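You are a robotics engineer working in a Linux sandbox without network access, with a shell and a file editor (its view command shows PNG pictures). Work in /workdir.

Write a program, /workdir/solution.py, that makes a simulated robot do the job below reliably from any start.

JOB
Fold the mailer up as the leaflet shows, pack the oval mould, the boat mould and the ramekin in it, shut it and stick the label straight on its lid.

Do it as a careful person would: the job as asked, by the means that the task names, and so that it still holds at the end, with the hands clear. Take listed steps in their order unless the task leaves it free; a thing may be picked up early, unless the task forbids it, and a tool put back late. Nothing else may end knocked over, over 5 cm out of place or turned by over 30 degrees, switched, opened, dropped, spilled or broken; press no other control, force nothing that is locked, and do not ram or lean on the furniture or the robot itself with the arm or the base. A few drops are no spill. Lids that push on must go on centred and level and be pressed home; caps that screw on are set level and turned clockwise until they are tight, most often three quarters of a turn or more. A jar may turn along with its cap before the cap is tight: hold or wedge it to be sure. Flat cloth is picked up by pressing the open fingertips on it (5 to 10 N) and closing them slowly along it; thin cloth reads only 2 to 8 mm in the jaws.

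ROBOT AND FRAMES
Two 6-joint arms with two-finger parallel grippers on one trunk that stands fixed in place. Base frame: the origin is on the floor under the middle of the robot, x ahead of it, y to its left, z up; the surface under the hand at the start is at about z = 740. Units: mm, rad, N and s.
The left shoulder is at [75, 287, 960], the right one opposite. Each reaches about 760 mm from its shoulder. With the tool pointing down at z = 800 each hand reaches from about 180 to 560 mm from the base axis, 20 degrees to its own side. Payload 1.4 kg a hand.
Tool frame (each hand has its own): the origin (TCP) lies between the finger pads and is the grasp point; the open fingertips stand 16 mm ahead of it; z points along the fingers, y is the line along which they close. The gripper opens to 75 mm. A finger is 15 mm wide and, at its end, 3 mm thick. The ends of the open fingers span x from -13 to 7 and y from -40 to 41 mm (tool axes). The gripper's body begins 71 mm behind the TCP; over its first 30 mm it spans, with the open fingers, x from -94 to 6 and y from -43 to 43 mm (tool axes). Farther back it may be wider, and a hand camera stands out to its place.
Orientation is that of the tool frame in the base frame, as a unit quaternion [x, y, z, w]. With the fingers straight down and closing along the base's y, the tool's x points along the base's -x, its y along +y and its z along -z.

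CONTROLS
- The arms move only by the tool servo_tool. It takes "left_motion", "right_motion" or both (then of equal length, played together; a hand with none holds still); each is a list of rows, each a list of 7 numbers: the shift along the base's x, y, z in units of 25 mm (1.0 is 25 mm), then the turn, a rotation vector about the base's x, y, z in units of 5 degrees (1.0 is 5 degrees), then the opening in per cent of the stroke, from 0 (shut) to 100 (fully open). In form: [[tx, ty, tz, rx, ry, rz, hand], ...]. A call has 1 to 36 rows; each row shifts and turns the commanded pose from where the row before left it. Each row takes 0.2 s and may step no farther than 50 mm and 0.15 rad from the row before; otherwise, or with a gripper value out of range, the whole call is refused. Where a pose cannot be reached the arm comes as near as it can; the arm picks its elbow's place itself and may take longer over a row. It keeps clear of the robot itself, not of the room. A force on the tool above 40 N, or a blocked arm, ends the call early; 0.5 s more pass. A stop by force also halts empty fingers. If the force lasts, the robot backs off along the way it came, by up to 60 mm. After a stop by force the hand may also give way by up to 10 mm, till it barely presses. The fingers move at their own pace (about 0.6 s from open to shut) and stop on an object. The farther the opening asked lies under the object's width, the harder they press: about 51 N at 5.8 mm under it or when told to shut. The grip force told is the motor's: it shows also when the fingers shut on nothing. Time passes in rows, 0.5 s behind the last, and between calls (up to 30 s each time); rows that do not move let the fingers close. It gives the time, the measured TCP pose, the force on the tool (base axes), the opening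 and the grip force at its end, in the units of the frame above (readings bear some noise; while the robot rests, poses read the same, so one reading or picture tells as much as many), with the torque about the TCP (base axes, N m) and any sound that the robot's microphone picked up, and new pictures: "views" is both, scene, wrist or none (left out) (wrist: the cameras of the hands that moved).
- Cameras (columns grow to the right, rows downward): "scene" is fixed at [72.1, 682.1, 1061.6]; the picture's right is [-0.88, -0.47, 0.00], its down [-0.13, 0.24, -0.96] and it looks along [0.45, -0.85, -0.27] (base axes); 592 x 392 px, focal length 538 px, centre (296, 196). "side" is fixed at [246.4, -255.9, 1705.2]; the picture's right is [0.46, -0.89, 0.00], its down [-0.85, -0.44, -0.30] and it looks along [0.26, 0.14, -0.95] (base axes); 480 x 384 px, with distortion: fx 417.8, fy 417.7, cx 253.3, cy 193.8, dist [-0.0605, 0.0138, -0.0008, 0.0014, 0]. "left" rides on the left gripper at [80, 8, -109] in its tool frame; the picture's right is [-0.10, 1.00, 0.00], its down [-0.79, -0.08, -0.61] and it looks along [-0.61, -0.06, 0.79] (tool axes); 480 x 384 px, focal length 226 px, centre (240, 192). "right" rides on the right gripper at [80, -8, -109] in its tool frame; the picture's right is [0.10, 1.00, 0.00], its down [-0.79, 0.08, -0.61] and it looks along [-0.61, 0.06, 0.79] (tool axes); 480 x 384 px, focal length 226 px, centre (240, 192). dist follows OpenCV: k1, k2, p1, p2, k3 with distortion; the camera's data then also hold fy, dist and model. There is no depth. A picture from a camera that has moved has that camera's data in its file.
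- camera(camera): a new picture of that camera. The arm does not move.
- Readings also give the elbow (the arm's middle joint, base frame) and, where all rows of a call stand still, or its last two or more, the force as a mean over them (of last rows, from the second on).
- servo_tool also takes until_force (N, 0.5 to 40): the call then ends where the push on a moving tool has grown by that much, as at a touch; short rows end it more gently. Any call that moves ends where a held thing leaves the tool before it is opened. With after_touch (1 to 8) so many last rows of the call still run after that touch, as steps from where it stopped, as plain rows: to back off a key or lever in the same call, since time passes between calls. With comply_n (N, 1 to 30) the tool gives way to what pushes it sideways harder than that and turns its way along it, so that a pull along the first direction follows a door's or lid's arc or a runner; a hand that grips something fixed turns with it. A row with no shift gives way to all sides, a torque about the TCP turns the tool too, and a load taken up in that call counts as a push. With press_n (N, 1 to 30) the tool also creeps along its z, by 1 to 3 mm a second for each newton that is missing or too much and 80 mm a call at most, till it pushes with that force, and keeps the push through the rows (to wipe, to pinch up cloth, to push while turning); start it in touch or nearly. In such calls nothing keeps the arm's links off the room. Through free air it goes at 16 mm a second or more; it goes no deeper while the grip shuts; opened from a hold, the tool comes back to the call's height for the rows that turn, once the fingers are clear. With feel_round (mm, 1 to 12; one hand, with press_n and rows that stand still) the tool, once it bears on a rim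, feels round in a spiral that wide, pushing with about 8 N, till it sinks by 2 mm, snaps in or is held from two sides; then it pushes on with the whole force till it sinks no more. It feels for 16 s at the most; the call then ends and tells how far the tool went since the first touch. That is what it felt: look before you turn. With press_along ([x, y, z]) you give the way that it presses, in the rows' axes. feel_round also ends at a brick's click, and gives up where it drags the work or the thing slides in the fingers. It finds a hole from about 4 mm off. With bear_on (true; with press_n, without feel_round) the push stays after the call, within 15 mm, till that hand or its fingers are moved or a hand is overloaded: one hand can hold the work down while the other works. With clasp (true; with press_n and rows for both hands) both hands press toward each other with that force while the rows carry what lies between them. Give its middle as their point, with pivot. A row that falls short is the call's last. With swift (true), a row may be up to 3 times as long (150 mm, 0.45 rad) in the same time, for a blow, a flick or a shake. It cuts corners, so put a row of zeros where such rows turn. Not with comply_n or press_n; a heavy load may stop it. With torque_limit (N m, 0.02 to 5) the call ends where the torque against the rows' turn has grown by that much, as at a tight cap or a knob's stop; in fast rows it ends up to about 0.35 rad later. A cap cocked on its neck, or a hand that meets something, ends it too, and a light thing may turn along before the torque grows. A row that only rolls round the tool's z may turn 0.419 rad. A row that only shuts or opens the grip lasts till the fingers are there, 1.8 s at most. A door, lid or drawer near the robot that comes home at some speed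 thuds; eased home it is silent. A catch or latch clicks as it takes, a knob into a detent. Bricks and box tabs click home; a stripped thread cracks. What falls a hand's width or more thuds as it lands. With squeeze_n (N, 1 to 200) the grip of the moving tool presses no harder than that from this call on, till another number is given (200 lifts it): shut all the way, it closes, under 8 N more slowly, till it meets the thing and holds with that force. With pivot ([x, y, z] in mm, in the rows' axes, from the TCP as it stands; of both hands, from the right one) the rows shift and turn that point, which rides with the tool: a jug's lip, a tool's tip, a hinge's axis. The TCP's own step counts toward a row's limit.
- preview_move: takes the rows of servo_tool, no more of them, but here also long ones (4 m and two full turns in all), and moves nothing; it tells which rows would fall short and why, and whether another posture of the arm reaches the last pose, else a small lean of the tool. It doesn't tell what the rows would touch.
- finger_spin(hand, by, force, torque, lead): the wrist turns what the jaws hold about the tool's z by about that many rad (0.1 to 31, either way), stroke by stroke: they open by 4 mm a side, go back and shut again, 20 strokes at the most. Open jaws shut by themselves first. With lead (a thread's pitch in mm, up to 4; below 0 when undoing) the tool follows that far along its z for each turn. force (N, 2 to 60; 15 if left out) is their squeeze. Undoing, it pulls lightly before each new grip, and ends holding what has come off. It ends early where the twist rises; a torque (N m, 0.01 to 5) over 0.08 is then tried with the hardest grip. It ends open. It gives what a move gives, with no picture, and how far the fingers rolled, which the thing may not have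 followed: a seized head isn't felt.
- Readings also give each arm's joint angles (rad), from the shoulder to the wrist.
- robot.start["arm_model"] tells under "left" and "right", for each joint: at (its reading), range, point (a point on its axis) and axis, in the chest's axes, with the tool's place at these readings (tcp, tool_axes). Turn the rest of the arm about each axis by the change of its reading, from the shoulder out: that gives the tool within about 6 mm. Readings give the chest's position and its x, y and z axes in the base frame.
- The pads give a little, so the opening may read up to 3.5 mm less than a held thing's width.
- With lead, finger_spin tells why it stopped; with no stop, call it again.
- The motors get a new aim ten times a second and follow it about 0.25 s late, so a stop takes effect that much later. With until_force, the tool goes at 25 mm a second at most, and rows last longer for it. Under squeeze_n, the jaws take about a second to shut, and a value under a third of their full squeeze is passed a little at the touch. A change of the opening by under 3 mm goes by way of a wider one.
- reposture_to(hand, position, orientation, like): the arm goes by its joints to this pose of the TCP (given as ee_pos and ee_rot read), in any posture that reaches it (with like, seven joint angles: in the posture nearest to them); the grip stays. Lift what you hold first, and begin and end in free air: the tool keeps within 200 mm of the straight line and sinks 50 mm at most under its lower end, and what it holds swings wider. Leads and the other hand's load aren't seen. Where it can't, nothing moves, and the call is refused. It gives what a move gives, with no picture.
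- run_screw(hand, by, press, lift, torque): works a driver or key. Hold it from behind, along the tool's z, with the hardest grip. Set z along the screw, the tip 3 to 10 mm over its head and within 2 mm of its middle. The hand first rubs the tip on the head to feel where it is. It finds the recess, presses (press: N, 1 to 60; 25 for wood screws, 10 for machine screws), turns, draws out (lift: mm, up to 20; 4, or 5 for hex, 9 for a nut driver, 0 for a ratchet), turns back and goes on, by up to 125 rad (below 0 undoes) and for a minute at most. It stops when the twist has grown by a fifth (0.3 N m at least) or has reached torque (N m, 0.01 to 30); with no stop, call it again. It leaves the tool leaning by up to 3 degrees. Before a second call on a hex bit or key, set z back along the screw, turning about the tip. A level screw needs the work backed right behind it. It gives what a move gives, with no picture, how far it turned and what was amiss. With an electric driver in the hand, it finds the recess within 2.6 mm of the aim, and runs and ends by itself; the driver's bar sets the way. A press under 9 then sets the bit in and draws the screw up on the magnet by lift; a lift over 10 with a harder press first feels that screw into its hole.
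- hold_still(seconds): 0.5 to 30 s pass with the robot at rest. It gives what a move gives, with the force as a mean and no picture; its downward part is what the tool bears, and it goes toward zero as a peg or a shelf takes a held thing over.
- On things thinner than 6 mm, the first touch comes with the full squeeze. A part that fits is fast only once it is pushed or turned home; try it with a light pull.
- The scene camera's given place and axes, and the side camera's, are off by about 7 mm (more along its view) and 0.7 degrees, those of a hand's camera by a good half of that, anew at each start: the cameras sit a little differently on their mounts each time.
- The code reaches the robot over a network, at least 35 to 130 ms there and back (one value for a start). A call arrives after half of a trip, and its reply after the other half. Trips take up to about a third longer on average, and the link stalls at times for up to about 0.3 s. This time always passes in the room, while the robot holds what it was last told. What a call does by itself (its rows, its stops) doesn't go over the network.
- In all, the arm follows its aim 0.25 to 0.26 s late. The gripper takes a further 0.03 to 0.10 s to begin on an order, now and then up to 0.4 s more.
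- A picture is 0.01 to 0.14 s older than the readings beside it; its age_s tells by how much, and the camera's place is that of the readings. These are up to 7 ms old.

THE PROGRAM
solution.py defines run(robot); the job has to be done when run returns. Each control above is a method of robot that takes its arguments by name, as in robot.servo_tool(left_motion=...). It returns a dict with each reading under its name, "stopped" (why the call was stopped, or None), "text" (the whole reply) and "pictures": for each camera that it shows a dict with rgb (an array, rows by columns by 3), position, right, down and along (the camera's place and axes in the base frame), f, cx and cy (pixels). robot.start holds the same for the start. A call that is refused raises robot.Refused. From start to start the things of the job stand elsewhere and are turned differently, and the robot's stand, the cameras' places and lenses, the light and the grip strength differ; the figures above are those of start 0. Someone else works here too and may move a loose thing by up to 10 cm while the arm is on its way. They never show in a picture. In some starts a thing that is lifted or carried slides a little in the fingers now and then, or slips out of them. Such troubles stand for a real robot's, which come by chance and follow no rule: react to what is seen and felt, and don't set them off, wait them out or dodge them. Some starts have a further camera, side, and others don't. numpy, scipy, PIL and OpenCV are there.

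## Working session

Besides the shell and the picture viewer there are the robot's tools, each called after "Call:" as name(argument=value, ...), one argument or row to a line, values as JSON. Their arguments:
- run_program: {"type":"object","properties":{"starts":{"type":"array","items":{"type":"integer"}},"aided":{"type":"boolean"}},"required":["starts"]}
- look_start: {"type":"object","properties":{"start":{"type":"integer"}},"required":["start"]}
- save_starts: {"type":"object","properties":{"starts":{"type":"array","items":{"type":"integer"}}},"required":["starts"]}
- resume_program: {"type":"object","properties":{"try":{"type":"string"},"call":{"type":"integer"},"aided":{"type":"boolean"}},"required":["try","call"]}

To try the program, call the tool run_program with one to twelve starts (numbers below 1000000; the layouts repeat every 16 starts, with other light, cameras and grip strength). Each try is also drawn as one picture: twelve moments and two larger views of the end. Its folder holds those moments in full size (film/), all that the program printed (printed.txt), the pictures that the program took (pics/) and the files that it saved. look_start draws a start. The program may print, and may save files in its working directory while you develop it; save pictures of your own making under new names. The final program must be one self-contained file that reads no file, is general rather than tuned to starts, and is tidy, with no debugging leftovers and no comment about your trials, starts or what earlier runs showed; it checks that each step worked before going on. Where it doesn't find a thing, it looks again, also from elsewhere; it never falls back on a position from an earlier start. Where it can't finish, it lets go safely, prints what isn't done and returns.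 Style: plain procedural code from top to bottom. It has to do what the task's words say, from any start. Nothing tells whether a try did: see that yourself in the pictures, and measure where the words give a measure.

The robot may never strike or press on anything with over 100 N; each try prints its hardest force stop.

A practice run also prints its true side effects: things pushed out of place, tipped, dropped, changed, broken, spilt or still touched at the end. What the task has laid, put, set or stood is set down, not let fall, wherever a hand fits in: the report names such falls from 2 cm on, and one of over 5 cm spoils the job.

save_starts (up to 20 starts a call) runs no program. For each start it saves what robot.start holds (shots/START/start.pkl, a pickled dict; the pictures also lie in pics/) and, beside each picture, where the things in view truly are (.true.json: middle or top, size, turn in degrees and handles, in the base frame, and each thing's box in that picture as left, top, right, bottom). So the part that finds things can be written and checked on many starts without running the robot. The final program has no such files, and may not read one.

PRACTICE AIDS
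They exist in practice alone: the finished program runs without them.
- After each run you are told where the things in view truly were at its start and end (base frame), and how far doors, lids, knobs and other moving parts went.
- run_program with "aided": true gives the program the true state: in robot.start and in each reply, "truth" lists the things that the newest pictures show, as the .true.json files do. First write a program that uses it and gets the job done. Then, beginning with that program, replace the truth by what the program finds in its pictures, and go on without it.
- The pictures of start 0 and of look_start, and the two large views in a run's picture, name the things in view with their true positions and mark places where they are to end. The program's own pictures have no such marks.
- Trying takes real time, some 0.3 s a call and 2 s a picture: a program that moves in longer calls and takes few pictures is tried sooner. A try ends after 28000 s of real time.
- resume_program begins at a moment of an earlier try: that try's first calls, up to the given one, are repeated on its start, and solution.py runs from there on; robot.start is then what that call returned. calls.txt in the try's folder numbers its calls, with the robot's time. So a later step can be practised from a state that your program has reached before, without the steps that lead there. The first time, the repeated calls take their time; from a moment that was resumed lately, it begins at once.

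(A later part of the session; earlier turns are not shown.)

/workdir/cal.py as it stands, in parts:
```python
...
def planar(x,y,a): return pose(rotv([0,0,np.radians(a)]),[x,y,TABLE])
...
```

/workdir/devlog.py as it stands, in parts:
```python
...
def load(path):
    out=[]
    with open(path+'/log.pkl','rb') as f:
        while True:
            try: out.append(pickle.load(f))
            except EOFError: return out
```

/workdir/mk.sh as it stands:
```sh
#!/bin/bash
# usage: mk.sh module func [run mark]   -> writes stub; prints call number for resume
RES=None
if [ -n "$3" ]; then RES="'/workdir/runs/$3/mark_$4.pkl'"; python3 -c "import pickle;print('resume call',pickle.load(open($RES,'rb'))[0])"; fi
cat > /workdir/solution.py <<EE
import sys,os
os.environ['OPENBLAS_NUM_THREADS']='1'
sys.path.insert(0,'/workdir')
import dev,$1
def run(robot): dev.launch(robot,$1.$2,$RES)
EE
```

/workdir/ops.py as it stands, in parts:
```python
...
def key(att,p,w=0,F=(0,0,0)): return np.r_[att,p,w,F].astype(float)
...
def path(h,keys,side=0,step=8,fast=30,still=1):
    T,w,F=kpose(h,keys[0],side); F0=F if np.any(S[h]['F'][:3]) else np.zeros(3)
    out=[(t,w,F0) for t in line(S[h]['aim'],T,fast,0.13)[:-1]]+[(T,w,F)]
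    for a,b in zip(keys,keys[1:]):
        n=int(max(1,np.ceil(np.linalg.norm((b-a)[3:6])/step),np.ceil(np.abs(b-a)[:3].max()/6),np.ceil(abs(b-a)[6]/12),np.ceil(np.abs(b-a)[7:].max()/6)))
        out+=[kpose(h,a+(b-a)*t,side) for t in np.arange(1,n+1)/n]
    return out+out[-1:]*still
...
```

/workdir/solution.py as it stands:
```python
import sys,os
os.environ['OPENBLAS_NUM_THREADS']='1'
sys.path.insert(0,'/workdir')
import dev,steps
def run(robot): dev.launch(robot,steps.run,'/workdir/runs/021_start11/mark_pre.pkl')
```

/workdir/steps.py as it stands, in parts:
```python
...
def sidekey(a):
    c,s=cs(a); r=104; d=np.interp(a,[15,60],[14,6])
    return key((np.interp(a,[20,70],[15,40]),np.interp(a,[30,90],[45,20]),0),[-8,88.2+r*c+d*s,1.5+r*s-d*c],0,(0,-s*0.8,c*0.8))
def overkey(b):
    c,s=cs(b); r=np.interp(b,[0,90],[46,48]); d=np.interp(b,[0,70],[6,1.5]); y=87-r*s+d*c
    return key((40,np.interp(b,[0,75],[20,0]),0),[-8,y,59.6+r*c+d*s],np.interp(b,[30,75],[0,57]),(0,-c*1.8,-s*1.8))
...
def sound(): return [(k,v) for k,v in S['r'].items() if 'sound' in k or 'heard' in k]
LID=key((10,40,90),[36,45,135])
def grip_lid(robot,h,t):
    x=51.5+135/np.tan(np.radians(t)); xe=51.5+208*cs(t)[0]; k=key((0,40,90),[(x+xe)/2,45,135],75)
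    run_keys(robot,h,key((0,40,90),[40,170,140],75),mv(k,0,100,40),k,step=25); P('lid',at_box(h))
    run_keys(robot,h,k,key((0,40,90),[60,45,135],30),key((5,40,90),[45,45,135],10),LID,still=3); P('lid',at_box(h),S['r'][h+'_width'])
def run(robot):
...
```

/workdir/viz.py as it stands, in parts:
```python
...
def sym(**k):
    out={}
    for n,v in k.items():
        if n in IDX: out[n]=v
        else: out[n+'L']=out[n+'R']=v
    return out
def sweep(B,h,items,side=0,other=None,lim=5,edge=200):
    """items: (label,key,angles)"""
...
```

```bash
cd /workdir; cat kin.py vis.py cal.py
```

```text
import numpy as np
from scipy.spatial.transform import Rotation as Rot
SIDE={'left':1,'right':-1}
LO=np.array([-2.583,-1.535,0.035,-1.535,0.035,-2.059]); HI=np.array([3.019,2.059,3.054,1.535,3.106,2.059])
Q0=np.array([0,0,np.pi/2,0,np.pi/2,0])
def rotv(v):
    a=np.sqrt(v[0]*v[0]+v[1]*v[1]+v[2]*v[2])
    if a<1e-12: return np.eye(3)
    x,y,z=v[0]/a,v[1]/a,v[2]/a; K=np.array([[0,-z,y],[z,0,-x],[-y,x,0]])
    return np.eye(3)+np.sin(a)*K+(1-np.cos(a))*K@K
def logr(R): return Rot.from_matrix(R).as_rotvec()
def pose(R,p):
    T=np.eye(4);T[:3,:3]=R;T[:3,3]=p;return T
def inv(T): return pose(T[:3,:3].T,-T[:3,:3].T@T[:3,3])
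def fk(h,q):
    s=SIDE[h]
    P=np.array([[60,0,919.],[80,0,960],[80,0,1224],[325,0,1284],[399,0,1284],[434.3,0,1284]])+[0,300*s,0]
    A=np.array([[0,0,-s],[0,1,0],[0,1,0],[0,1,0],[0,0,s],[-s,0,0.]])
    R=np.eye(3);t=np.zeros(3);Pw=[];Aw=[]
    for j in range(6):
        Pw.append(R@P[j]+t);Aw.append(R@A[j])
        r=rotv(A[j]*(q[j]-Q0[j])); t=t+R@(P[j]-r@P[j]); R=R@r
    T=pose(R@np.array([[0,0,1],[0,1,0],[-1,0,0.]]),R@np.array([565.3,300*s,1240])+t)
    return T,np.array(Pw),np.array(Aw)
def jac(T,P,A): return np.vstack([np.cross(A,T[:3,3]-P).T,A.T])
def ik(h,Tg,q=None,n=60):
    q=np.array([0.5,0.5,1.2,1.0,1.57,0.]) if q is None else np.array(q,float)
    W=np.array([1,1,1,200,200,200.])
    for i in range(n):
        T,P,A=fk(h,q); e=np.r_[Tg[:3,3]-T[:3,3],logr(Tg[:3,:3]@T[:3,:3].T)]*W
        if np.abs(e).max()<0.02: break
        J=jac(T,P,A)*W[:,None]
        d=np.linalg.solve(J.T@J+100*np.eye(6),J.T@e); d*=min(1,0.4/np.abs(d).max())
        q=np.clip(q+d,LO,HI)
    return q,np.linalg.norm(e)
def six(r,h): return np.delete(np.array(r[h+'_joint angles']),2)
def readpose(r,h): return pose(Rot.from_quat(r[h+'_ee_rot']).as_matrix(),r[h+'_ee_pos'])
def campose(c): return pose(np.column_stack([c['right'],c['down'],c['along']]),c['position'])
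import numpy as np, cv2
from kin import *
from scipy.ndimage import map_coordinates
THICK=3.0
def _half():
    wing=[(111+44*t-21.8*t*(1-t),77+48*t+21.8*t*(1-t)) for t in np.linspace(0,1,6)]
    return dict(
     outer=('base',88.2,[(-53,88.2),(-53,146.3),(-48.9,146.3),(48.9,146.3),(53,146.3),(53,88.2)],(2,5)),
     top=('outer',146.3,[(-48.9,146.3),(-48.9,153.1),(48.9,153.1),(48.9,146.3)],(1,3)),
     inner=('top',153.1,[(-48.7,153.1),(-45.8,209),(45.8,209),(48.7,153.1)],(3,)),
     fear=('front',84.8,[(-106.7,84.8),(-105.4,106.5),(-91.2,131.4),(-58,131.4),(-54.5,127),(-54,84.8)],(5,)),
     bear=('back',84.8,[(54,84.8),(54.5,127),(58,131.4),(91.2,131.4),(105.4,106.5),(106.7,84.8)],(5,)),
     wing=('lid',77,wing+[(184.8,125),(201.3,77)],(7,)))
def build():
    corner=[(237.2+22.8*np.sin(t),49.3+22.8*np.cos(t)) for t in np.linspace(0,np.pi/2,5)]
    notch=[(-108.5+12*np.cos(t),12*np.sin(t)) for t in np.linspace(-np.pi/2,np.pi/2,7)]
    P={'base':(None,None,None,[(-51.5,-88.2),(-51.5,88.2),(51.5,88.2),(51.5,-88.2)],(0,1,2,3)),
       'front':('base',(-51.5,0),(0,1,0),[(-51.5,84.8),(-51.5,-84.8),(-108.5,-84.8),*notch,(-108.5,84.8)],(0,1,10)),
       'back':('base',(51.5,0),(0,-1,0),[(51.5,-84.8),(51.5,84.8),(109.1,84.8),(109.1,-84.8)],(0,1,2,3)),
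       'lid':('back',(109.1,0),(0,-1,0),[(109.1,-77),(109.1,77),(210,77),(210,-77)],(0,1,2,3)),
       'flap':('lid',(210,0),(0,-1,0),[(210,-72.1),(210,72.1),*corner,*[(x,-y) for x,y in corner[::-1]]],(0,))}
    for tag,s in (('L',1),('R',-1)):
        for n,(par,y,poly,creases) in _half().items():
            P[n+tag]=(par+tag if par in('outer','top') else par,(0,s*y),(s,0,0),[(a,s*b) for a,b in poly],creases)
    return P
PANELS=build(); NAMES=list(PANELS); IDX={n:i for i,n in enumerate(NAMES)}
POLY=[np.array(PANELS[n][3],float) for n in NAMES]
def frames(ang):
    F=[]
    for n,(par,pt,ax,_,_) in PANELS.items():
        if par is None: F.append(np.eye(4)); continue
        R=rotv(np.array(ax)*np.radians(ang.get(n,0.))); c=np.array([*pt,THICK/2])
        F.append(F[IDX[par]]@pose(R,c-R@c))
    return np.array(F)
def samples(gap=5.0):
    out=[]
    def add(i,poly,creases,sign):
        poly=np.array(poly,float); nxt=np.roll(poly,-1,0); area=np.sum(poly[:,0]*nxt[:,1]-poly[:,1]*nxt[:,0])
        for k,(a,b) in enumerate(zip(poly,nxt)):
            L=np.linalg.norm(b-a); n=max(1,int(L/gap)); d=(b-a)/L; nrm=np.array([d[1],-d[0]])*np.sign(area)*sign
            for t in (np.arange(n)+1)/(n+1): out.append([i,*(a+(b-a)*t),*nrm,k in creases])
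    for i,n in enumerate(NAMES): add(i,POLY[i],PANELS[n][4],1)
    for s in (1,-1): add(0,[(-10.6,78.8*s),(10.6,78.8*s),(10.6,83.3*s),(-10.6,83.3*s)],(),-1)
    return np.array(out)
SAMP=samples()
MASKS=[]
for poly in POLY:
    m=np.zeros((800,800),np.uint8); cv2.fillPoly(m,[np.int32(np.round((poly+400)*16))],1,shift=4); MASKS.append(m)
MASKS=np.array(MASKS)
FOC,CEN=225.7,np.array([239.5,191.5])
def proj(C,P):
    Q=(P-C[:3,3])@C[:3,:3]; return Q[...,:2]/np.maximum(Q[...,2:],1)*FOC+CEN
def rays(C,u): return np.c_[(u-CEN)/FOC,np.ones(len(u))]@C[:3,:3].T
def cast(F,o,d):
    """distance along rays d from o to each panel's mid-plane (inf where it misses)"""
    out=np.full((len(F),len(d)),np.inf)
    for i,T in enumerate(F):
        oo=(o-T[:3,3])@T[:3,:3]; dd=d@T[:3,:3]; t=(THICK/2-oo[2])/np.where(np.abs(dd[:,2])<1e-9,1e-9,dd[:,2])
        p=np.clip(np.round(oo[:2]+dd[:,:2]*t[:,None])+400,0,799).astype(int)
        out[i]=np.where((t>0)&(MASKS[i,p[:,1],p[:,0]]>0),t,np.inf)
    return out
def hand_hulls(w):
    f=np.array([[6,0,17],[6,3,17],[-6,0,17],[-6,3,17],[6,26,-62],[6,0,-62],[-70,0,-62],[-70,22,-62],[-50,12,-33]],float)+[0,w/2,0]
    box=lambda x0,x1,y,z0,z1: np.array([[x,b,z] for x in (x0,x1) for b in(-y,y) for z in (z0,z1)],float)
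    return [f,f*[1,-1,1],box(-94,6,max(46,w/2+26),-68,-56),box(-94,6,48,-100,-62),box(-76,-12,32,-230,-100)]
def draw_hulls(mask,C,hulls,val=1):
    for H in hulls:
        Q=(H-C[:3,3])@C[:3,:3]
        near=Q[:,2]<8
        if near.all(): continue
        if near.any():
            a=Q[~near][:,None];b=Q[near][None]; t=(a[...,2]-8)/(a[...,2]-b[...,2]); Q=np.r_[Q[~near],(a+(b-a)*t[...,None]).reshape(-1,3)]
        u=np.clip(Q[:,:2]/Q[:,2:]*FOC+CEN,-3e4,3e4)
        cv2.fillConvexPoly(mask,cv2.convexHull(np.int32(u)),val)
def edge_points(F,C):
    """model edge samples that show against something that is not card"""
    i=SAMP[:,0].astype(int); T=F[i]; o=C[:3,3]
    up=np.einsum('ij,ij->i',o-T[:,:3,3],T[:,:3,2])>THICK/2
    loc=np.c_[SAMP[:,1:3],up*THICK]; P=np.einsum('ijk,ik->ij',T[:,:3,:3],loc)+T[:,:3,3]
    N=np.einsum('ijk,ik->ij',T[:,:3,:2],SAMP[:,3:5]); u=proj(C,P); t=proj(C,P+np.cross(T[:,:3,2],N))-u
    t/=np.linalg.norm(t,axis=1)[:,None]+1e-9; n=np.c_[-t[:,1],t[:,0]]; across=((proj(C,P+N)-u)*n).sum(1); n*=np.sign(across)[:,None]
    depth=(P-o)@C[:3,2]
    hit=cast(F,o,rays(C,u)); hit[i,np.arange(len(i))]=np.inf
    seen=(hit.min(0)>depth-8)&(depth>15)&(np.abs(across)*depth/FOC>0.12)
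    behind=cast(F,o,rays(C,u+n*(1.5+2.5*FOC/np.maximum(depth,15))[:,None])).min(0)
    slot=np.arange(len(i))>=len(i)-10
    return i,loc,u,n,seen,np.isfinite(behind)&~slot,depth
def find_edges(f,u,n,reach):
    s=np.arange(-reach-1.5,reach+1.51,0.5); Q=u[:,None]+n[:,None]*s[None,:,None]
    V=map_coordinates(f,[Q[...,1],Q[...,0]],order=1,mode='nearest'); G=V[:,:-4]-V[:,4:]; k=G.argmax(1); g=G.max(1)
    w=np.maximum(G-0.6*g[:,None],0)*(np.abs(np.arange(G.shape[1])-k[:,None])<4)
    return (w*s[2:-2]).sum(1)/(w.sum(1)+1e-9),g
def cardness(rgb):
    a=cv2.GaussianBlur(rgb.astype(np.float32),(0,0),0.7); return a[...,0]-0.7*a[...,1]
def rob(r,c): return np.sign(r)*c*np.sqrt(np.log1p((r/c)**2))
def solve(f,x,n=3,eps=1e-3):
    for _ in range(n):
        r=f(x); J=np.array([(f(x+eps*e)-r)/eps for e in np.eye(len(x))]).T
        x=x-np.linalg.solve(J.T@J+1e-9*np.eye(len(x)),J.T@r)
    return x
from core import *
from vis import *
MOUNT={'left':pose(rotv([-0.496,-0.5479,1.6017]),[80.12,7.89,-108.47]),'right':pose(rotv([-0.5337,-0.4839,1.4153]),[79.84,-7.92,-109.5])}
FINGER=np.array([[5,26.6,-61],[5,21.3,-42],[5,12.2,-22],[5,6,-3],[5.5,2.9,16],[5.5,0.1,16],[-3.5,-0.2,16],[-10.7,-1.1,5],[-45.8,1.2,-33]])
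FLAT=frames({})
def nudge(T,x): return T@pose(rotv(np.radians(x[:3])),x[3:6])
def planar(x,y,a): return pose(rotv([0,0,np.radians(a)]),[x,y,TABLE])
def heading(B): return np.degrees(np.arctan2(B[1,0],B[0,0]))
def arm_hulls(h):
    T,P,A=fk(h,joints(h)); cube=np.array([[a,b,c] for a in(-1,1) for b in(-1,1) for c in(-1,1)],float)
    out=[at(T,H) for H in hand_hulls(S['r'][h+'_width'])]+[at(T,np.r_[cube*16+[88,0,-118],cube*6+[-20,0,-118]])]
    return out+[np.r_[P[2]+cube*38,P[3]+cube*38],np.r_[P[3]+cube*35,P[4]+cube*35,P[4]*1.9-P[5]*0.9+cube*30]]
def view_of(h,pic):
    M=S[h].get('mount',MOUNT[h]); C=true_pose(h)@M
    own=np.zeros((384,480),np.uint8); draw_hulls(own,M,hand_hulls(S['r'][h+'_width']))
    mask=cv2.dilate(own,np.ones((9,9) if 'mount' in S[h] else (25,25))); mask[:4]=mask[-4:]=1; mask[:,:4]=mask[:,-4:]=1
    other=np.zeros_like(own); draw_hulls(other,C,arm_hulls(OTHER[h])); mask|=cv2.dilate(other,np.ones((9,9)))
    return dict(h=h,rgb=pic['rgb'],f=cardness(pic['rgb']),mask=mask,q=S[h]['q']+sag(h,S[h]['q']),C=C,width=S['r'][h+'_width'])
def look(robot,h):
    r=robot.camera(camera=h); return view_of(h,r['pictures'][h])
def colours(rgb):
    a=cv2.GaussianBlur(rgb.astype(np.float32),(0,0),0.8)+3
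    grey=np.median(a[345:380,170:310].reshape(-1,3),0); a=a*(grey.mean()/grey*[0.98,0.98,1.04])**0.7
    total=a.sum(2); rg=(a[...,0]-a[...,1])/total; gb=(a[...,1]-a[...,2])/total
    return (rg>0.04)&(gb>0.035)&(gb<rg*2.2)&(total>70),(rg<-0.04)&(gb>0)
def fit_mount(h,views):
    t=np.concatenate([k+(np.arange(n)+1)/(n+1) for k,n in enumerate([4,4,4,5,3,3,3,5])]); k=t.astype(int)
    D=FINGER[k+1]-FINGER[k]; P=FINGER[k]+D*(t-k)[:,None]+[0,37.45,0]
    P=np.r_[P,P*[1,-1,1]]; D=np.r_[D,-D*[1,-1,1]]; M=MOUNT[h]
    d=proj(M,P+D*0.01)-proj(M,P); n=np.c_[-d[:,1],d[:,0]]/np.linalg.norm(d,axis=1)[:,None]
    fs=[cv2.GaussianBlur(v['rgb'].astype(np.float32),(0,0),0.6)@np.float32([0.7,1,-0.7]) for v in views if v['width']>73]
    g=np.arange(-11,11.1,1.); ts=np.stack(np.meshgrid(g,g,g[::2]),-1).reshape(-1,3)
    Q=((P-M[:3,3])@M[:3,:3])[None]-ts[:,None]; U=Q[...,:2]/Q[...,2:]*FOC+CEN; score=0
    for f in fs:
        f=np.log(np.maximum(cv2.GaussianBlur(f,(0,0),0.8),0)+10); s=lambda U:map_coordinates(f,[U[...,1],U[...,0]],order=1)
        score=score+np.clip(s(U+2*n)-s(U-2*n),0,0.5).sum(1)
    x=np.r_[0,0,0,ts[score.argmax()]]
    for reach in (4,3,2,2,2):
        u=proj(nudge(M,x),P); found=[find_edges(-f,u,n,reach) for f in fs]
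        off=np.array([o for o,_ in found]); w=np.array([g>12 for _,g in found])/np.sqrt(1+(off/(reach/4))**2)/np.sqrt(len(fs))
        x=solve(lambda x:np.r_[((((proj(nudge(M,x),P)-u)*n).sum(1)-off)*w).ravel(),x*[2,2,2,.2,.2,.2]],x,1)
    return nudge(M,x)
def blank_distance():
    m=MASKS.max(0); m=cv2.morphologyEx(m,cv2.MORPH_CLOSE,np.ones((5,5)))
    return cv2.distanceTransform(1-m,cv2.DIST_L2,5)-cv2.distanceTransform(m,cv2.DIST_L2,5)
BLANK=blank_distance()
def blank_gap(p): return map_coordinates(BLANK,[p[...,1]+400,p[...,0]+400],order=1,mode='nearest')
def on_plane(C,u,z):
    d=rays(C,u); return C[:3,3]+d*((z-C[2,3])/np.minimum(d[:,2],-0.05))[:,None]
def card_contour(v):
    """pixels where the largest patch of card borders on the green table, and pixels within that patch"""
    card,green=colours(v['rgb']); card=cv2.morphologyEx(np.uint8(card&(v['mask']==0)),cv2.MORPH_OPEN,np.ones((5,5)))
    n,lab,stats,_=cv2.connectedComponentsWithStats(card)
    if n<2 or stats[1:,4].max()<1500: return None
    card=np.uint8(np.isin(lab,1+np.flatnonzero(stats[1:,4]>0.15*stats[1:,4].max())))
    edge=(card>cv2.erode(card,np.ones((3,3))))&(cv2.dilate(np.uint8(green),np.ones((7,7)))>0)&(cv2.dilate(v['mask'],np.ones((5,5)))==0)
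    pick=lambda m,n:np.argwhere(m)[:,::-1][::max(1,int(m.sum())//n)].astype(float)
    return pick(edge,150),pick(card>0,60)
def find_blank(v):
    """the flat blank's pose, searched for over the whole table"""
    found=card_contour(v)
    if found is None or len(found[0])<40: return None
    edge,inside=found; E=on_plane(v['C'],edge,TABLE+THICK)[:,:2]; I=on_plane(v['C'],inside,TABLE+THICK)[:,:2]
    g=np.stack(np.meshgrid(np.arange(200,600,12.),np.arange(-300,230,12.)),-1).reshape(-1,1,2); best=[]
    for a in np.arange(-60,61,6.):
        R=planar(0,0,a)[:2,:2]; cost=np.minimum(np.abs(blank_gap((E[::2]-g)@R)),25).mean(1)+np.clip(blank_gap((I-g)@R),0,25).mean(1)
        best.append((cost.min(),*g[cost.argmin(),0],a))
    fits=[rough_fit(v,planar(*b[1:]),edge) for b in sorted(best)[:4]]
    cost,C=min(fits,key=lambda f:f[0])
    return C if cost<1.5 else None
def rough_fit(v,B,edge,scales=(12,8,6,4,3,2,2)):
    C=inv(B)@v['C']; x=np.zeros(6)
    def gaps(x):
        Cx=nudge(C,x); P=on_plane(Cx,edge,THICK); return blank_gap(P)*FOC/np.linalg.norm(P-Cx[:3,3],axis=1)
    for c in scales:
        for _ in range(2):
            w=1/np.sqrt(1+(gaps(x)/c)**2); x=solve(lambda x:np.r_[gaps(x)*w,x*np.repeat([0.5,0.06],3)*c],x,1,0.05)
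    return np.median(np.abs(gaps(x))),nudge(C,x)
def match_edges(v,F,C,reach):
    i,loc,u,n,seen,oncard,_=edge_points(F,C); k=np.clip(np.int32(u),0,[479,383])
    ok=np.flatnonzero(seen&~oncard&(v['mask'][k[:,1],k[:,0]]==0))
    off,g=find_edges(v['f'],u[ok],n[ok],reach); good=g>6; k=ok[good]
    return i[k],loc[k],u[k]+n[k]*off[good,None],n[k],len(ok)
def edge_gaps(F,C,m):
    T=F[m[0]]; return ((proj(C,np.einsum('ijk,ik->ij',T[:,:3,:3],m[1])+T[:,:3,3])-m[2])*m[3]).sum(1)
def fine_fit(v,C):
    for reach in (5,4,3,2,2):
        m=match_edges(v,FLAT,C,reach); w=1/np.sqrt(1+(edge_gaps(FLAT,C,m)/(reach/4))**2)
        C=nudge(C,solve(lambda x:np.r_[edge_gaps(FLAT,nudge(C,x),m)*w,x*0.1],np.zeros(6),1))
    good=np.abs(edge_gaps(FLAT,C,m))<0.8
    return C,tuple(a[good] for a in m[:4]),good.sum()/max(m[4],1)
def fit_arms(views,B):
    """joint offsets, camera leans and the blank's pose that explain all views together"""
    def unpack(x): return {h:(np.radians(x[3+12*k:9+12*k]),nudge(S[h]['mount'],x[9+12*k:15+12*k])) for k,h in enumerate(HANDS)},planar(*x[:3])
    def cost(x,pixels):
        arms,B=unpack(x); out=[]
        for v in views:
            off,M=arms[v['h']]; T=fk(v['h'],v['q']+off)[0]; C=inv(B)@T@M
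            if pixels: out.append(edge_gaps(FLAT,C,v['match'])*3/np.sqrt(len(v['match'][0])))
            out.append(np.r_[at(inv(C),[0,0,0])-at(inv(v['seen']),[0,0,0]),logr(C[:3,:3].T@v['seen'][:3,:3])*150]*(0.15 if pixels else 0.5))
            out.append((T[:3,3]-fk(v['h'],v['q'])[0][:3,3])/25)
        return np.concatenate(out+[x[3:]/np.tile([2,4,4,5,3,4,.3,.3,.3,.6,.6,.6],2)])
    x=np.r_[B[0,3],B[1,3],heading(B),np.zeros(24)]
    x=solve(lambda x:cost(x,True),solve(lambda x:cost(x,False),x,3),2)
    arms,B=unpack(x)
    for v in views: v['rms']=np.sqrt(np.mean(edge_gaps(FLAT,inv(B)@fk(v['h'],v['q']+arms[v['h']][0])[0]@arms[v['h']][1],v['match'])**2))
    return arms,B
def gaze(h,az,tilt,roll,target,dist):
    """tool pose whose camera has the target in the free part of its picture"""
    T=tool(az,tilt,roll,[0,0,0]); C=T@MOUNT[h]; d=C[:3,:3]@[0,-0.36,0.93]
    return shifted(T,np.array(target)-d*dist-C[:3,3])
def rest(h): return tool(-20*SIDE[h],15,0,[330,230*SIDE[h],930])
def measure_blank(v,B=None):
    C=None
    if B is not None:
        found=card_contour(v)
        if found is not None and len(found[0])>30:
            cost,C=rough_fit(v,B,found[0]); C=C if cost<1.5 else None
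    C=find_blank(v) if C is None else C
    if C is None: return False
    v['seen'],v['match'],share=fine_fit(v,C); v['share']=share
    return share>0.45 and len(v['match'][0])>50
def flatten(B): return planar(B[0,3],B[1,3],heading(B))
def calibrate(robot):
    views=[]; every=[]; B=None
    for y in (150,60,240):
        play(robot,{h:track(h,[tool(-15*SIDE[h],12,0,[350,SIDE[h]*max(y,120)+(y<100)*-70,960])],grip=75,step=40,still=2) for h in HANDS})
        for h in HANDS:
            v=look(robot,h); every.append(v)
            if measure_blank(v): views.append(v)
        if views: break
    if not views: return False
    for h in HANDS: S[h]['mount']=fit_mount(h,[v for v in every if v['h']==h])
    arms,B=fit_arms(views,flatten(views[0]['C']@inv(views[0]['seen'])))
    for h in HANDS: S[h]['off']=arms[h][0]; S[h]['aim']=true_pose(h)
    for h in HANDS:
        s=SIDE[h]; az=np.degrees(np.arctan2(B[1,3]-300*s,B[0,3]-60)); o=OTHER[h]
        for k,(da,tilt,roll,y,dist) in enumerate([(0,30,0,30,260),(-25,40,-65,60,230),(-20,20,20,70,240),(25,25,50,0,250)]):
            T=gaze(h,az+da*s,tilt,roll*s,at(B,[20,y*s,0]),dist)
            T=shifted(T,[0,0,max(0,TABLE+75-at(T,TIP)[2])])
            if ik(h,T,joints(h))[1]>3: print('skip',h,k); continue
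            tracks={h:track(h,[T],step=40,rstep=0.13,still=2)}
            if k==0: tracks[o]=track(o,[shifted(rest(o),[0,-60*s+B[1,3]/2,0])],step=40,rstep=0.13)
            play(robot,tracks); v=look(robot,h); every.append(v)
            if measure_blank(v,B): views.append(v)
    for h in HANDS: S[h]['mount']=fit_mount(h,[v for v in every if v['h']==h])
    arms,B=fit_arms(views,B)
    for h in HANDS: S[h]['off'],S[h]['mount']=arms[h]; S[h]['aim']=true_pose(h)
    S['box']=B
    print('cal',len(every),[(v['h'][0],len(v['match'][0]),round(float(v['share']),2),round(float(v['rms']),1)) for v in views],B[:2,3].round(1),round(heading(B),1),*[np.degrees(S[h]['off']).round(1) for h in HANDS])
    return True
```

```bash
cd /workdir; cat viz.py devlog.py o.sh; ./o.sh 025 80
```

```text
"""dev only: renderer and clearance checks"""
from cal import *
from scipy.spatial import ConvexHull,cKDTree
CUBE=np.array([[a,b,c] for a in(-1,1) for b in(-1,1) for c in(-1,1)],float)
def cyl(a,b,r):
    a=np.array(a,float);b=np.array(b,float);d=(b-a)/np.linalg.norm(b-a);u=np.cross(d,[0.3,0.5,0.81]);u/=np.linalg.norm(u);v=np.cross(d,u)
    c=np.array([np.cos(t)*u+np.sin(t)*v for t in np.arange(10)*np.pi/5])*r
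    return np.r_[a+c,b+c]
def boxp(x0,x1,y0,y1,z0,z1): return np.array([[x,y,z] for x in(x0,x1) for y in(y0,y1) for z in(z0,z1)],float)
SEC=[(16,-3.5,5.5,3),(-3,-18,5,6),(-22,-35.5,5,12.2),(-42,-62,5,21.3),(-52,-94,5,24),(-61,-94,5,26.6)]
def hand_parts(w,s=1):
    out={}
    for sg,n in((1,'f+'),(-1,'f-')):
        for k,(a,b) in enumerate(zip(SEC,SEC[1:])):
            out[n+str(k)]=np.array([[x,sg*(w/2+y),z] for z,x0,x1,t in(a,b) for x,y in((x0,0),(x1,0),(x1,t),(x0,t*0.5))],float)
    out['body']=boxp(-94,6,-46,46,-101,-61); out['wrist']=cyl([-44,0,-101],[-44,0,-195],30)
    out['cam']=CUBE*15+[88,8*s,-118]; out['stalk']=cyl([-20,0,-118],[80,8*s,-118],5)
    return out
def arm_parts(h,T,w,q=None):
    if q is None: q,e=ik(h,T)
    _,P,A=fk(h,q); out={k:at(T,v) for k,v in hand_parts(w,SIDE[h]).items()}
    out['j5']=cyl(P[4]-A[4]*30,P[4]+A[4]*62,32); out['l4']=cyl(P[3],P[4]+A[4]*45,28); out['j4']=cyl(P[3]-A[3]*38,P[3]+A[3]*38,32)
    out['fore']=cyl(P[2]+(P[3]-P[2])*0.1,P[3],34); out['upper']=cyl(P[1],P[2],38)
    return out
def card_parts(B,ang):
    F=frames(ang); return {n:at(B@F[i],np.r_[np.c_[POLY[i],np.zeros(len(POLY[i]))],np.c_[POLY[i],np.full(len(POLY[i]),3.)]]) for i,n in enumerate(NAMES)}
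def cloud(V,gap=3.0):
    H=ConvexHull(V,qhull_options='QJ'); out=[]
    for a,b,c in V[H.simplices]:
        n=int(max(np.linalg.norm(b-a),np.linalg.norm(c-a),np.linalg.norm(c-b))/gap)+1; i,j=np.triu_indices(n+1); u=i/n; v=(j-i)/n
        out.append(a+np.outer(u,b-a)+np.outer(v,c-a))
    return np.concatenate(out)
def gap(U,V):
    """distance between two convex point sets (negative: overlap), by separating directions"""
    v=U.mean(0)-V.mean(0); best=-1e9
    for i in range(60):
        n=np.linalg.norm(v)
        if n<1e-3: break
        w=U[(U@v).argmin()]-V[(V@v).argmax()]; best=max(best,w@v/n)
        if n-best<0.2: return best
        d=w-v; v=v+d*np.clip(-(v@d)/(d@d+1e-12),0,1)
    if best>0: return best
    E=np.r_[ConvexHull(U,qhull_options='QJ').equations[:,:3],-ConvexHull(V,qhull_options='QJ').equations[:,:3],DIRS]
    return max(best,((V@E.T).min(0)-(U@E.T).max(0)).max())
DIRS=np.random.default_rng(0).normal(size=(400,3)); DIRS/=np.linalg.norm(DIRS,axis=1)[:,None]
def gaps(A_,B_,lim=12):
    out={}
    for a,U in A_.items():
        for b,V in B_.items():
            if np.any(U.min(0)-V.max(0)>lim) or np.any(V.min(0)-U.max(0)>lim): continue
            g=gap(U,V); k=(a[:2] if a[0]=='f' and a[1] in '+-' else a,b[:2] if b[0]=='f' and b[1] in '+-' else b)
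            if g<lim: out[k]=min(out.get(k,99),g)
    return ' '.join(f'{a}/{b}={g:.0f}' for (a,b),g in sorted(out.items(),key=lambda x:x[1]))
def render(groups,target,az,el,scale=1.0,size=(400,330)):
    W,H=size; d=-np.array([np.cos(np.radians(el))*np.cos(np.radians(az)),np.cos(np.radians(el))*np.sin(np.radians(az)),np.sin(np.radians(el))])
    r=np.array([-np.sin(np.radians(az)),np.cos(np.radians(az)),0]); R=np.column_stack([r,np.cross(d,r),d])
    img=np.full((H,W,3),235,np.uint8); Z=np.full((H,W),1e9); ID=np.zeros((H,W),int); k=0
    for parts,col in groups:
        for n,V in parts.items():
            k+=n[-1] not in '1234' or n[0]!='f'; Q=(V-target)@R*scale+[W/2,H/2,0]; hull=ConvexHull(Q,qhull_options='QJ')
            for s,e in zip(hull.simplices,hull.equations):
                if e[2]>-0.02: continue
                m=np.zeros((H,W),np.uint8); cv2.fillConvexPoly(m,np.int32(np.round(Q[s,:2])),1); y,x=np.nonzero(m)
                z=np.clip(-(e[0]*x+e[1]*y+e[3])/e[2],Q[s,2].min(),Q[s,2].max()); ok=z<Z[y,x]; y,x=y[ok],x[ok]; Z[y,x]=z[ok]; ID[y,x]=k
                img[y,x]=np.clip(np.array(col)*(0.65+0.45*(e[:3]@[-0.35,-0.55,-0.75])),0,255)
    img[1:,1:][(ID[1:,1:]!=ID[:-1,1:])|(ID[1:,1:]!=ID[1:,:-1])]//=2
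    return img
def scene(B,ang,hands,edge=None,views=((180,20),(-90,10),(180,89)),scale=0.8,label='',only=None,size=(400,330)):
    edge=B[0,3]-90 if edge is None else edge
    g=[({'t':boxp(edge,900,-600,600,715,740)},(110,150,100)),(card_parts(B,ang),(110,170,220))]
    for h,(T,w,*q) in hands.items():
        p=arm_parts(h,T,w,*q); g.append(({k:v for k,v in p.items() if k not in('upper','fore')},(230,170,150) if h=='left' else (150,150,230)))
    im=np.hstack([render(g,B[:3,3]+[10,0,80],a,e,scale,size) for a,e in views]); cv2.putText(im,label,(4,14),0,0.45,(0,0,0),1)
    return im
def check(B,ang,hands,lim=10):
    p={h:arm_parts(h,*v) for h,v in hands.items()}; out=[]
    for h,v in hands.items():
        q,e=ik(h,v[0]); m=np.degrees(np.minimum(q-LO,HI-q))
        out.append(f"{h[0]}: q={np.degrees(q).round().astype(int)}"+(f' UNREACH {e:.0f}' if e>1 else '')+' '+gaps(p[h],card_parts(B,ang),lim)+' '+gaps({k:v for k,v in p[h].items() if k[0]!='f' or k=='fore'},{'table':boxp(200,900,-600,600,715,740),'stand':boxp(-100,130,-450,450,850,920)},20))
    if len(p)==2: out.append('LR: '+gaps(p['left'],p['right'],30))
    return ' | '.join(out)
def sym(**k):
    out={}
    for n,v in k.items():
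        if n in IDX: out[n]=v
        else: out[n+'L']=out[n+'R']=v
    return out
def sweep(B,h,items,side=0,other=None,lim=5,edge=200):
    """items: (label,key,angles)"""
    import ops
    S['box']=B; q=None
    for lab,k,ang in items:
        T,w,_=ops.kpose(h,k,side); q,e=ik(h,T,q); p=arm_parts(h,T,w,q); p.pop('upper')
        s=f"{lab}: "+(f'UNREACH {e:.0f} q={np.degrees(q).round()} ' if e>1 else '')+gaps(p,card_parts(B,ang),lim)+' '+gaps({k:v for k,v in p.items() if k[0]!='f' or k=='fore'},{'table':boxp(edge,900,-600,600,715,740),'stand':boxp(-100,130,-450,450,850,920)},15)
        if other is not None:
            To,wo,_=ops.kpose(OTHER[h],other); s+=' LR '+gaps(p,arm_parts(OTHER[h],To,wo),25)
        print(s)
import pickle, copy
class Proxy:
    def __init__(s,robot,state=None):
        s._r=robot; s.start=robot.start; s.Refused=robot.Refused; s._f=open('log.pkl','wb'); s.n=0; s.tag=''; s.last=robot.start
        s._dump('start',{},robot.start)
    def _dump(s,name,kw,r):
        pickle.dump(dict(n=s.n,name=name,kw=kw,r=r,tag=s.tag),s._f); s._f.flush()
    def __getattr__(s,name):
        f=getattr(s._r,name)
        def call(**kw):
            r=f(**kw); s.n+=1; s._dump(name,kw,r); s.last=r; return r
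        return call
def load(path):
    out=[]
    with open(path+'/log.pkl','rb') as f:
        while True:
            try: out.append(pickle.load(f))
            except EOFError: return out
#!/bin/bash
# print out.txt of the newest run(s)
n=${1:-$(ls /workdir/runs | tail -1 | cut -c1-3)}
for d in /workdir/runs/${n}_*; do echo "== $(basename $d)"; tail -n ${2:-60} $d/out.txt | cut -c1-260; done
== 025_start11
36 hold [17.6 51.5 -5.4] back=28 front=67 @[421.0, -21.0, 741.0] 0 t0
41 front [-21.7  26.8  33.4] front=133 @[422.0, -20.0, 741.0] -1 t0
42 more [-15.2  28.   29.8] [-16.   27.3  30. ] N 6.5 lag 0.7 Lfear=-10 Rfear=-10 front=140 @[424.0, -20.0, 741.0] -2 t0
43 more [-11.6  28.   24.4] [-14.4  27.8  26.4] N 8.3 lag 3.0 Lfear=-18 Rfear=-18 front=143 @[424.0, -20.0, 741.0] -2 t0
44 more [-9.4 28.  20.1] [-12.   28.5  24.6] N 11.2 lag 5.1 Lfear=-27 Rfear=-27 front=147 @[424.0, -20.0, 741.0] -2 t0
45 off Lfear=-10 Rfear=-10 front=79 @[424.0, -20.0, 741.0] -2 t0
45 MARK front
49 by [227.   83.7  68.7]  @[424.0, -20.0, 742.0] -2 t0
50 in [205.9  58.5  94. ] Louter=4 back=34 @[424.0, -19.0, 748.0] -2 t4
51 lid 70 [126.2  55.  159.4] [131.   59.1 157. ] Lbear=-2 lid=7 @[424.0, -19.0, 748.0] -2 t4
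52 lid 100 [ 28.4  55.  172.4] [ 34.2  53.1 172.7] Louter=0 back=93 @[424.0, -20.0, 742.0] -2 t0
53 lid 125 [-41.9  55.  144.9] [-39.6  50.9 149.6] back=119 @[424.0, -20.0, 742.0] -2 t0
54 lid 138 [-72.  55. 119.] [-71.2  54.4 122. ]  @[424.0, -20.0, 742.0] -2 t0
55 lid 148 [-90.7  55.   94.7] [-87.7  52.1  93.8] lid=17 @[424.0, -20.0, 742.0] -2 t0
56 back back=72 lid=4 @[424.0, -20.0, 742.0] -2 t0
57 off  @[424.0, -20.0, 742.0] -2 t0
57 MARK back
62 grip [-53.8  47.8  28.4] 2.2 front=91 @[422.0, -20.0, 742.0] -3 t0
64 at [ 85.9 108.5  15. ] back=71 @[423.0, -18.0, 742.0] -2 t0
65 ear 90 [23.4 90.8 20. ] [21.9 88.5 19.9] Lbear=89 @[413.0, -18.0, 742.0] -1 t0
66 ear 122 [25.8 70.3 20. ] [32.2 70.5 22.5] Lbear=127 back=62 @[415.0, -20.0, 742.0] -1 t0
67 off Lbear=65 @[416.0, -20.0, 742.0] -1 t0
68 at [-89.8 100.9  22. ]  @[416.0, -20.0, 742.0] -1 t0
69 ear 90 [-14.5  90.8  24. ] [-16.6  90.5  23.8] Lfear=81 @[421.0, -20.0, 742.0] -2 t1
70 ear 142 [-24.   59.3  24. ] [-24.6  55.5  27. ] Lfear=152 @[421.0, -20.0, 742.0] -2 t1
71 off Lfear=79 @[420.0, -20.0, 742.0] -1 t0
73 grip [-52.1  46.6  32. ] 2.6  @[421.0, -20.0, 742.0] -2 t1
76 at [ 87.2 108.   18. ]  @[422.0, -20.0, 742.0] -2 t1
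77 ear 90 [23.4 90.8 20. ] [18.  88.6 20.5] Rbear=89 back=72 @[414.0, -19.0, 742.0] -3 t0
78 ear 122 [25.8 70.3 20. ] [29.2 69.5 23.4] Rbear=121 back=63 @[417.0, -17.0, 742.0] -2 t0
79 off Rbear=62 @[417.0, -17.0, 742.0] -2 t0
80 at [-96.6 102.3  20.6]  @[417.0, -17.0, 742.0] -2 t0
81 ear 90 [-14.5  90.8  24. ] [-16.6  90.7  24.4] Rfear=80 @[422.0, -17.0, 742.0] -1 t0
82 ear 142 [-24.   59.3  24. ] [-21.8  58.4  25.8] Rfear=147 @[421.0, -17.0, 742.0] -2 t0
83 off Rfear=76 @[420.0, -17.0, 742.0] -2 t0
83 MARK ears
84 lid [141.2  44.9 141. ]  @[420.0, -17.0, 742.0] -2 t0
85 lid [ 34.9  50.  132. ] 2.2 back=93 lid=6 @[420.0, -18.0, 742.0] -2 t0
87 rolled Router=6 back=90 front=82 lid=9 @[419.0, -16.0, 758.0] -2 t9
88 under [ -6.4 188.   37.5] Linner=3 Louter=6 Ltop=3 @[418.0, -15.0, 758.0] -2 t9
89 45 [ -6.8 168.   70.8] Lbear=81 Linner=9 Louter=38 Ltop=10 back=87 @[417.0, -8.0, 744.0] -2 t2
90 side 90 [ -8.9 127.3  95.3] Lbear=86 Lfear=82 Louter=61 back=89 @[414.0, -18.0, 742.0] -2 t1
91 over 90 [-8.  39.  61.1] [-11.4  40.6  61.3] Lbear=89 Lfear=102 Linner=30 Louter=84 Ltop=74 front=79 @[417.0, -19.0, 741.0] -2 t0
91 MARK overleft
92 tuck 60 [ 0.  59.1 24.  32.9] [24.7 50.2 58.3] 33.9 [] Lfear=105 Linner=40 Louter=86 Ltop=68 back=91 @[433.0, -24.0, 742.0] -5 t0
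93 tuck 90 [ 0.  79.9 17.6  9.8] [34.1 67.  62. ] 10.6 [] Lfear=91 Linner=28 Louter=90 Ltop=74 flap=-2 front=82 @[433.0, -23.0, 742.0] -5 t0
94 squeeze 5.8 [] Linner=24 @[433.0, -23.0, 742.0] -5 t0
95 off [] Lfear=89 Linner=28 Louter=86 Ltop=72 @[425.0, -15.0, 742.0] -3 t0
95 MARK sideL
100 grip [-48.6  47.4  32.2] 2.1 Linner=70 Ltop=67 front=86 @[422.0, -14.0, 743.0] -3 t2
101 let go back=84 @[424.0, -13.0, 744.0] -3 t2
102 rolled Router=1 @[428.0, -7.0, 758.0] -3 t10
103 under [ -6.1 187.2  35.8] Router=3 @[428.0, -7.0, 758.0] -3 t10
104 45 [ -6.9 169.7  67.4] Rinner=14 Router=18 Rtop=29 @[427.0, -13.0, 746.0] -4 t3
105 side 90 [ -7.   87.5 106.3] Router=2 @[428.0, -11.0, 744.0] -4 t3
106 over 90 [-8.  39.  61.1] [-14.7  42.7  52.3]  @[429.0, -11.0, 744.0] -4 t3
106 MARK overright
107 tuck 60 [ 0.  59.1 24.  32.9] [-2.6 61.5 20.8] 33.1 [] Rinner=-1 @[429.0, -11.0, 744.0] -3 t3
108 tuck 90 [ 0.  79.9 17.6  9.8] [-0.  79.4 16.9] 10.6 [] Rfear=82 @[429.0, -12.0, 744.0] -3 t3
109 squeeze 6.7 [] Rfear=84 @[429.0, -12.0, 744.0] -3 t3
110 off [] Rfear=76 lid=4 @[429.0, -12.0, 744.0] -3 t3
112 free Lfear=79 Linner=39 Louter=48 Ltop=40 @[440.0, -12.0, 741.0] -13 t0
113 side  @[440.0, -12.0, 741.0] -13 t0
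114 left  @[440.0, -12.0, 741.0] -13 t0
115 right  @[440.0, -12.0, 741.0] -13 t0
115 MARK tray
115 END real 234 cpu 5 sim None
```

```bash
cd /workdir; cat > t1.py <<'E'
from viz import *
import steps
from steps import *
B=planar(417,-17,-2)
ang=lambda **k:sym(front=82,back=89,lid=9,fear=80,bear=80,**k)
items=[(f'side{a}',sidekey(a),ang(outerL=a*0.9,topL=10,innerL=10)) for a in (45,55,65,75,90)]
sweep(B,L,items,0,LID,lim=8)
items=[(f'over{b}',overkey(b),ang(outerL=88,topL=b/2,innerL=b/2)) for b in (0,30,60,90)]
sweep(B,L,items,-1,LID,lim=8)
E
python3 t1.py; python3 - <<'E'
import sys; sys.path.insert(0,'/workdir')
import devlog
lg=devlog.load('/workdir/runs/025_start11')
for e in lg[88:94]:
    print(e['n'],e['r']['text'][:900].replace('\n',' | ')); print()
E
```

```text
side45:   LR 
side55: f-/innerL=6  LR 
side65: f-/innerL=3 f+/innerL=6  LR 
side75: f-/innerL=1 f+/innerL=4  LR 
side90: f-/innerL=-1 f+/innerL=0  LR 
over0: f-/innerL=-4 f+/innerL=-1  LR 
over30: f-/innerL=-8 f+/innerL=-6  LR 
over60: f-/innerL=-9  LR 
over90: f-/innerL=-9 f+/outerL=2 f+/topL=4  LR 
```

```bash
cd /workdir; python3 - <<'E'
import sys; sys.path.insert(0,'/workdir')
import devlog
lg=devlog.load('/workdir/runs/025_start11')
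for e in lg:
  if e['n'] in (89,90,91,92):
    print(e['n'],e['r']['text'][:1100].replace('\n',' | ')); print()
E
ls runs/025_start11 runs/025_start11/film
```

```text
89 time_s: 209.3 | left_ee_pos: [416.5, 163.9, 814.0] | left_ee_rot: [-0.05, 0.926, -0.323, 0.191] | left_ft_force: [4.8, 1.6, -2.1] | left_moment: [-0.06, 0.08, -0.07] | left_width: 0.1 | left_grip_force: 40.7 | left_joint angles: [0.091, 0.428, 0.0, 2.232, -0.065, 0.998, 0.363] | left_elbow: [190.6, 287.6, 1199.8] | right_ee_pos: [454.1, -66.1, 887.9] | right_ee_rot: [0.675, -0.65, -0.171, -0.303] | right_ft_force: [-7.6, -3.1, 0.0] | right_moment: [0.17, 0.05, 0.17] | right_width: 2.2 | right_grip_force: 52.4 | right_joint angles: [0.422, 0.422, 0.0, 1.772, 0.452, 1.037, -1.047] | right_elbow: [176.4, -247.6, 1200.4] | left joints allow a turn about the tool's z of: [2.443, -1.745] | right joints allow a turn about the tool's z of: [3.142, -0.873] | chest position: [0.0, 0.0, 960.0] | chest axes: [[1.0, 0.0, 0.0], [0.0, 1.0, 0.0], [0.0, 0.0, 1.0]]

90 time_s: 212.8 | left_ee_pos: [411.5, 123.5, 836.0] | left_ee_rot: [-0.034, 0.949, -0.089, 0.302] | left_ft_force: [-4.5, 11.3, 0.8] | left_moment: [-0.12, -0.1, -0.13] | left_width: 0.1 | left_grip_force: 40.8 | left_joint angles: [0.468, 0.26, 0.0, 2.243, 0.01, 1.7, 0.497] | left_elbow: [137.9, 260.1, 1213.7] | right_ee_pos: [453.5, -72.5, 885.6] | right_ee_rot: [0.674, -0.657, -0.167, -0.294] | right_ft_force: [-6.7, -5.5, 1.4] | right_moment: [0.51, 0.07, 0.42] | right_width: 2.2 | right_grip_force: 53.2 | right_joint angles: [0.414, 0.424, 0.0, 1.766, 0.476, 1.047, -1.054] | right_elbow: [177.7, -249.5, 1202.3] | left joints allow a turn about the tool's z of: [2.618, -1.396] | chest position: [-0.1, 0.0, 960.0] | chest axes: [[1.0, 0.0, 0.0001], [0.0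, 1.0, 0.0], [-0.0001, 0.0, 1.0]]

91 time_s: 217.5 | left_ee_pos: [407.6, 67.0, 806.0] | left_ee_rot: [0.056, 0.949, 0.027, 0.31] | left_ft_force: [-2.4, 0.9, 5.5] | left_moment: [-0.06, 0.08, -0.06] | left_width: 57.2 | left_grip_force: 0.1 | left_joint angles: [0.703, 0.49, 0.0, 2.019, 0.133, 1.977, 0.482] | left_elbow: [174.8, 208.5, 1193.5] | right_ee_pos: [453.5, -74.9, 884.6] | right_ee_rot: [0.677, -0.66, -0.155, -0.285] | right_ft_force: [-3.6, -2.9, 1.2] | right_moment: [-0.25, 0.02, 0.09] | right_width: 2.0 | right_grip_force: 52.8 | right_joint angles: [0.422, 0.426, 0.0, 1.759, 0.492, 1.08, -1.058] | right_elbow: [176.9, -247.3, 1198.2] | left joints allow a turn about the tool's z of: [2.618, -1.571] | chest position: [-0.1, 0.0, 960.0] | chest axes: [[1.0, 0.0, 0.0001], [0.0, 1.0, 0.0], [-0.0001, 0.0, 1.0]]

92 time_s: 220.3 | left_ee_pos: [442.9, 63.0, 798.7] | left_ee_rot: [0.025, 0.931, -0.002, 0.364] | left_ft_force: [-3.3, 2.4, 14.1] | left_moment: [-0.34, -0.13, 0.02] | left_width: 33.9 | left_grip_force: 4.5 | left_joint angles: [0.661, 0.548, 0.0, 2.032, -0.079, 1.983, 0.468] | left_elbow: [181.8, 203.6, 1184.1] | right_ee_pos: [462.9, -80.3, 884.3] | right_ee_rot: [0.67, -0.667, -0.142, -0.294] | right_ft_force: [-2.5, -5.0, 0.0] | right_moment: [0.18, 0.04, -0.06] | right_width: 2.0 | right_grip_force: 53.4 | right_joint angles: [0.408, 0.431, 0.0, 1.759, 0.466, 1.1, -1.047] | right_elbow: [181.7, -251.4, 1200.1] | left joints allow a turn about the tool's z of: [2.618, -1.571] | chest position: [-0.2, 0.0, 960.0] | chest axes: [[1.0, 0.0, 0.0002], [0.0, 1.0, 0.0], [-0.0002, 0.0, 1.0]]

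runs/025_start11:
calls.txt
film
film.png
log.pkl
mark_back.pkl
mark_ears.pkl
mark_front.pkl
mark_overleft.pkl
mark_overright.pkl
mark_sideL.pkl
mark_tray.pkl
out.txt
pics
printed.txt
solution.py

runs/025_start11/film:
00_28s.png
01_46s.png
02_60s.png
03_78s.png
04_95s.png
05_116s.png
06_130s.png
07_156s.png
08_175s.png
09_207s.png
10_233s.png
11_271s.png
```

```bash
cd /workdir; python3 - <<'E'
s=open('steps.py').read()
s=s.replace("LID=key((10,40,90),[36,45,135])","LID=key((1,40,90),[56,45,135])")
s=s.replace("key((0,40,90),[60,45,135],30),key((5,40,90),[45,45,135],10),LID","key((0,40,90),[70,45,135],30),key((0,40,90),[58,45,135],10),LID")
open('steps.py','w').write(s)
E
./mk.sh steps rest 025_start11 ears
```

```text
resume call 83
```

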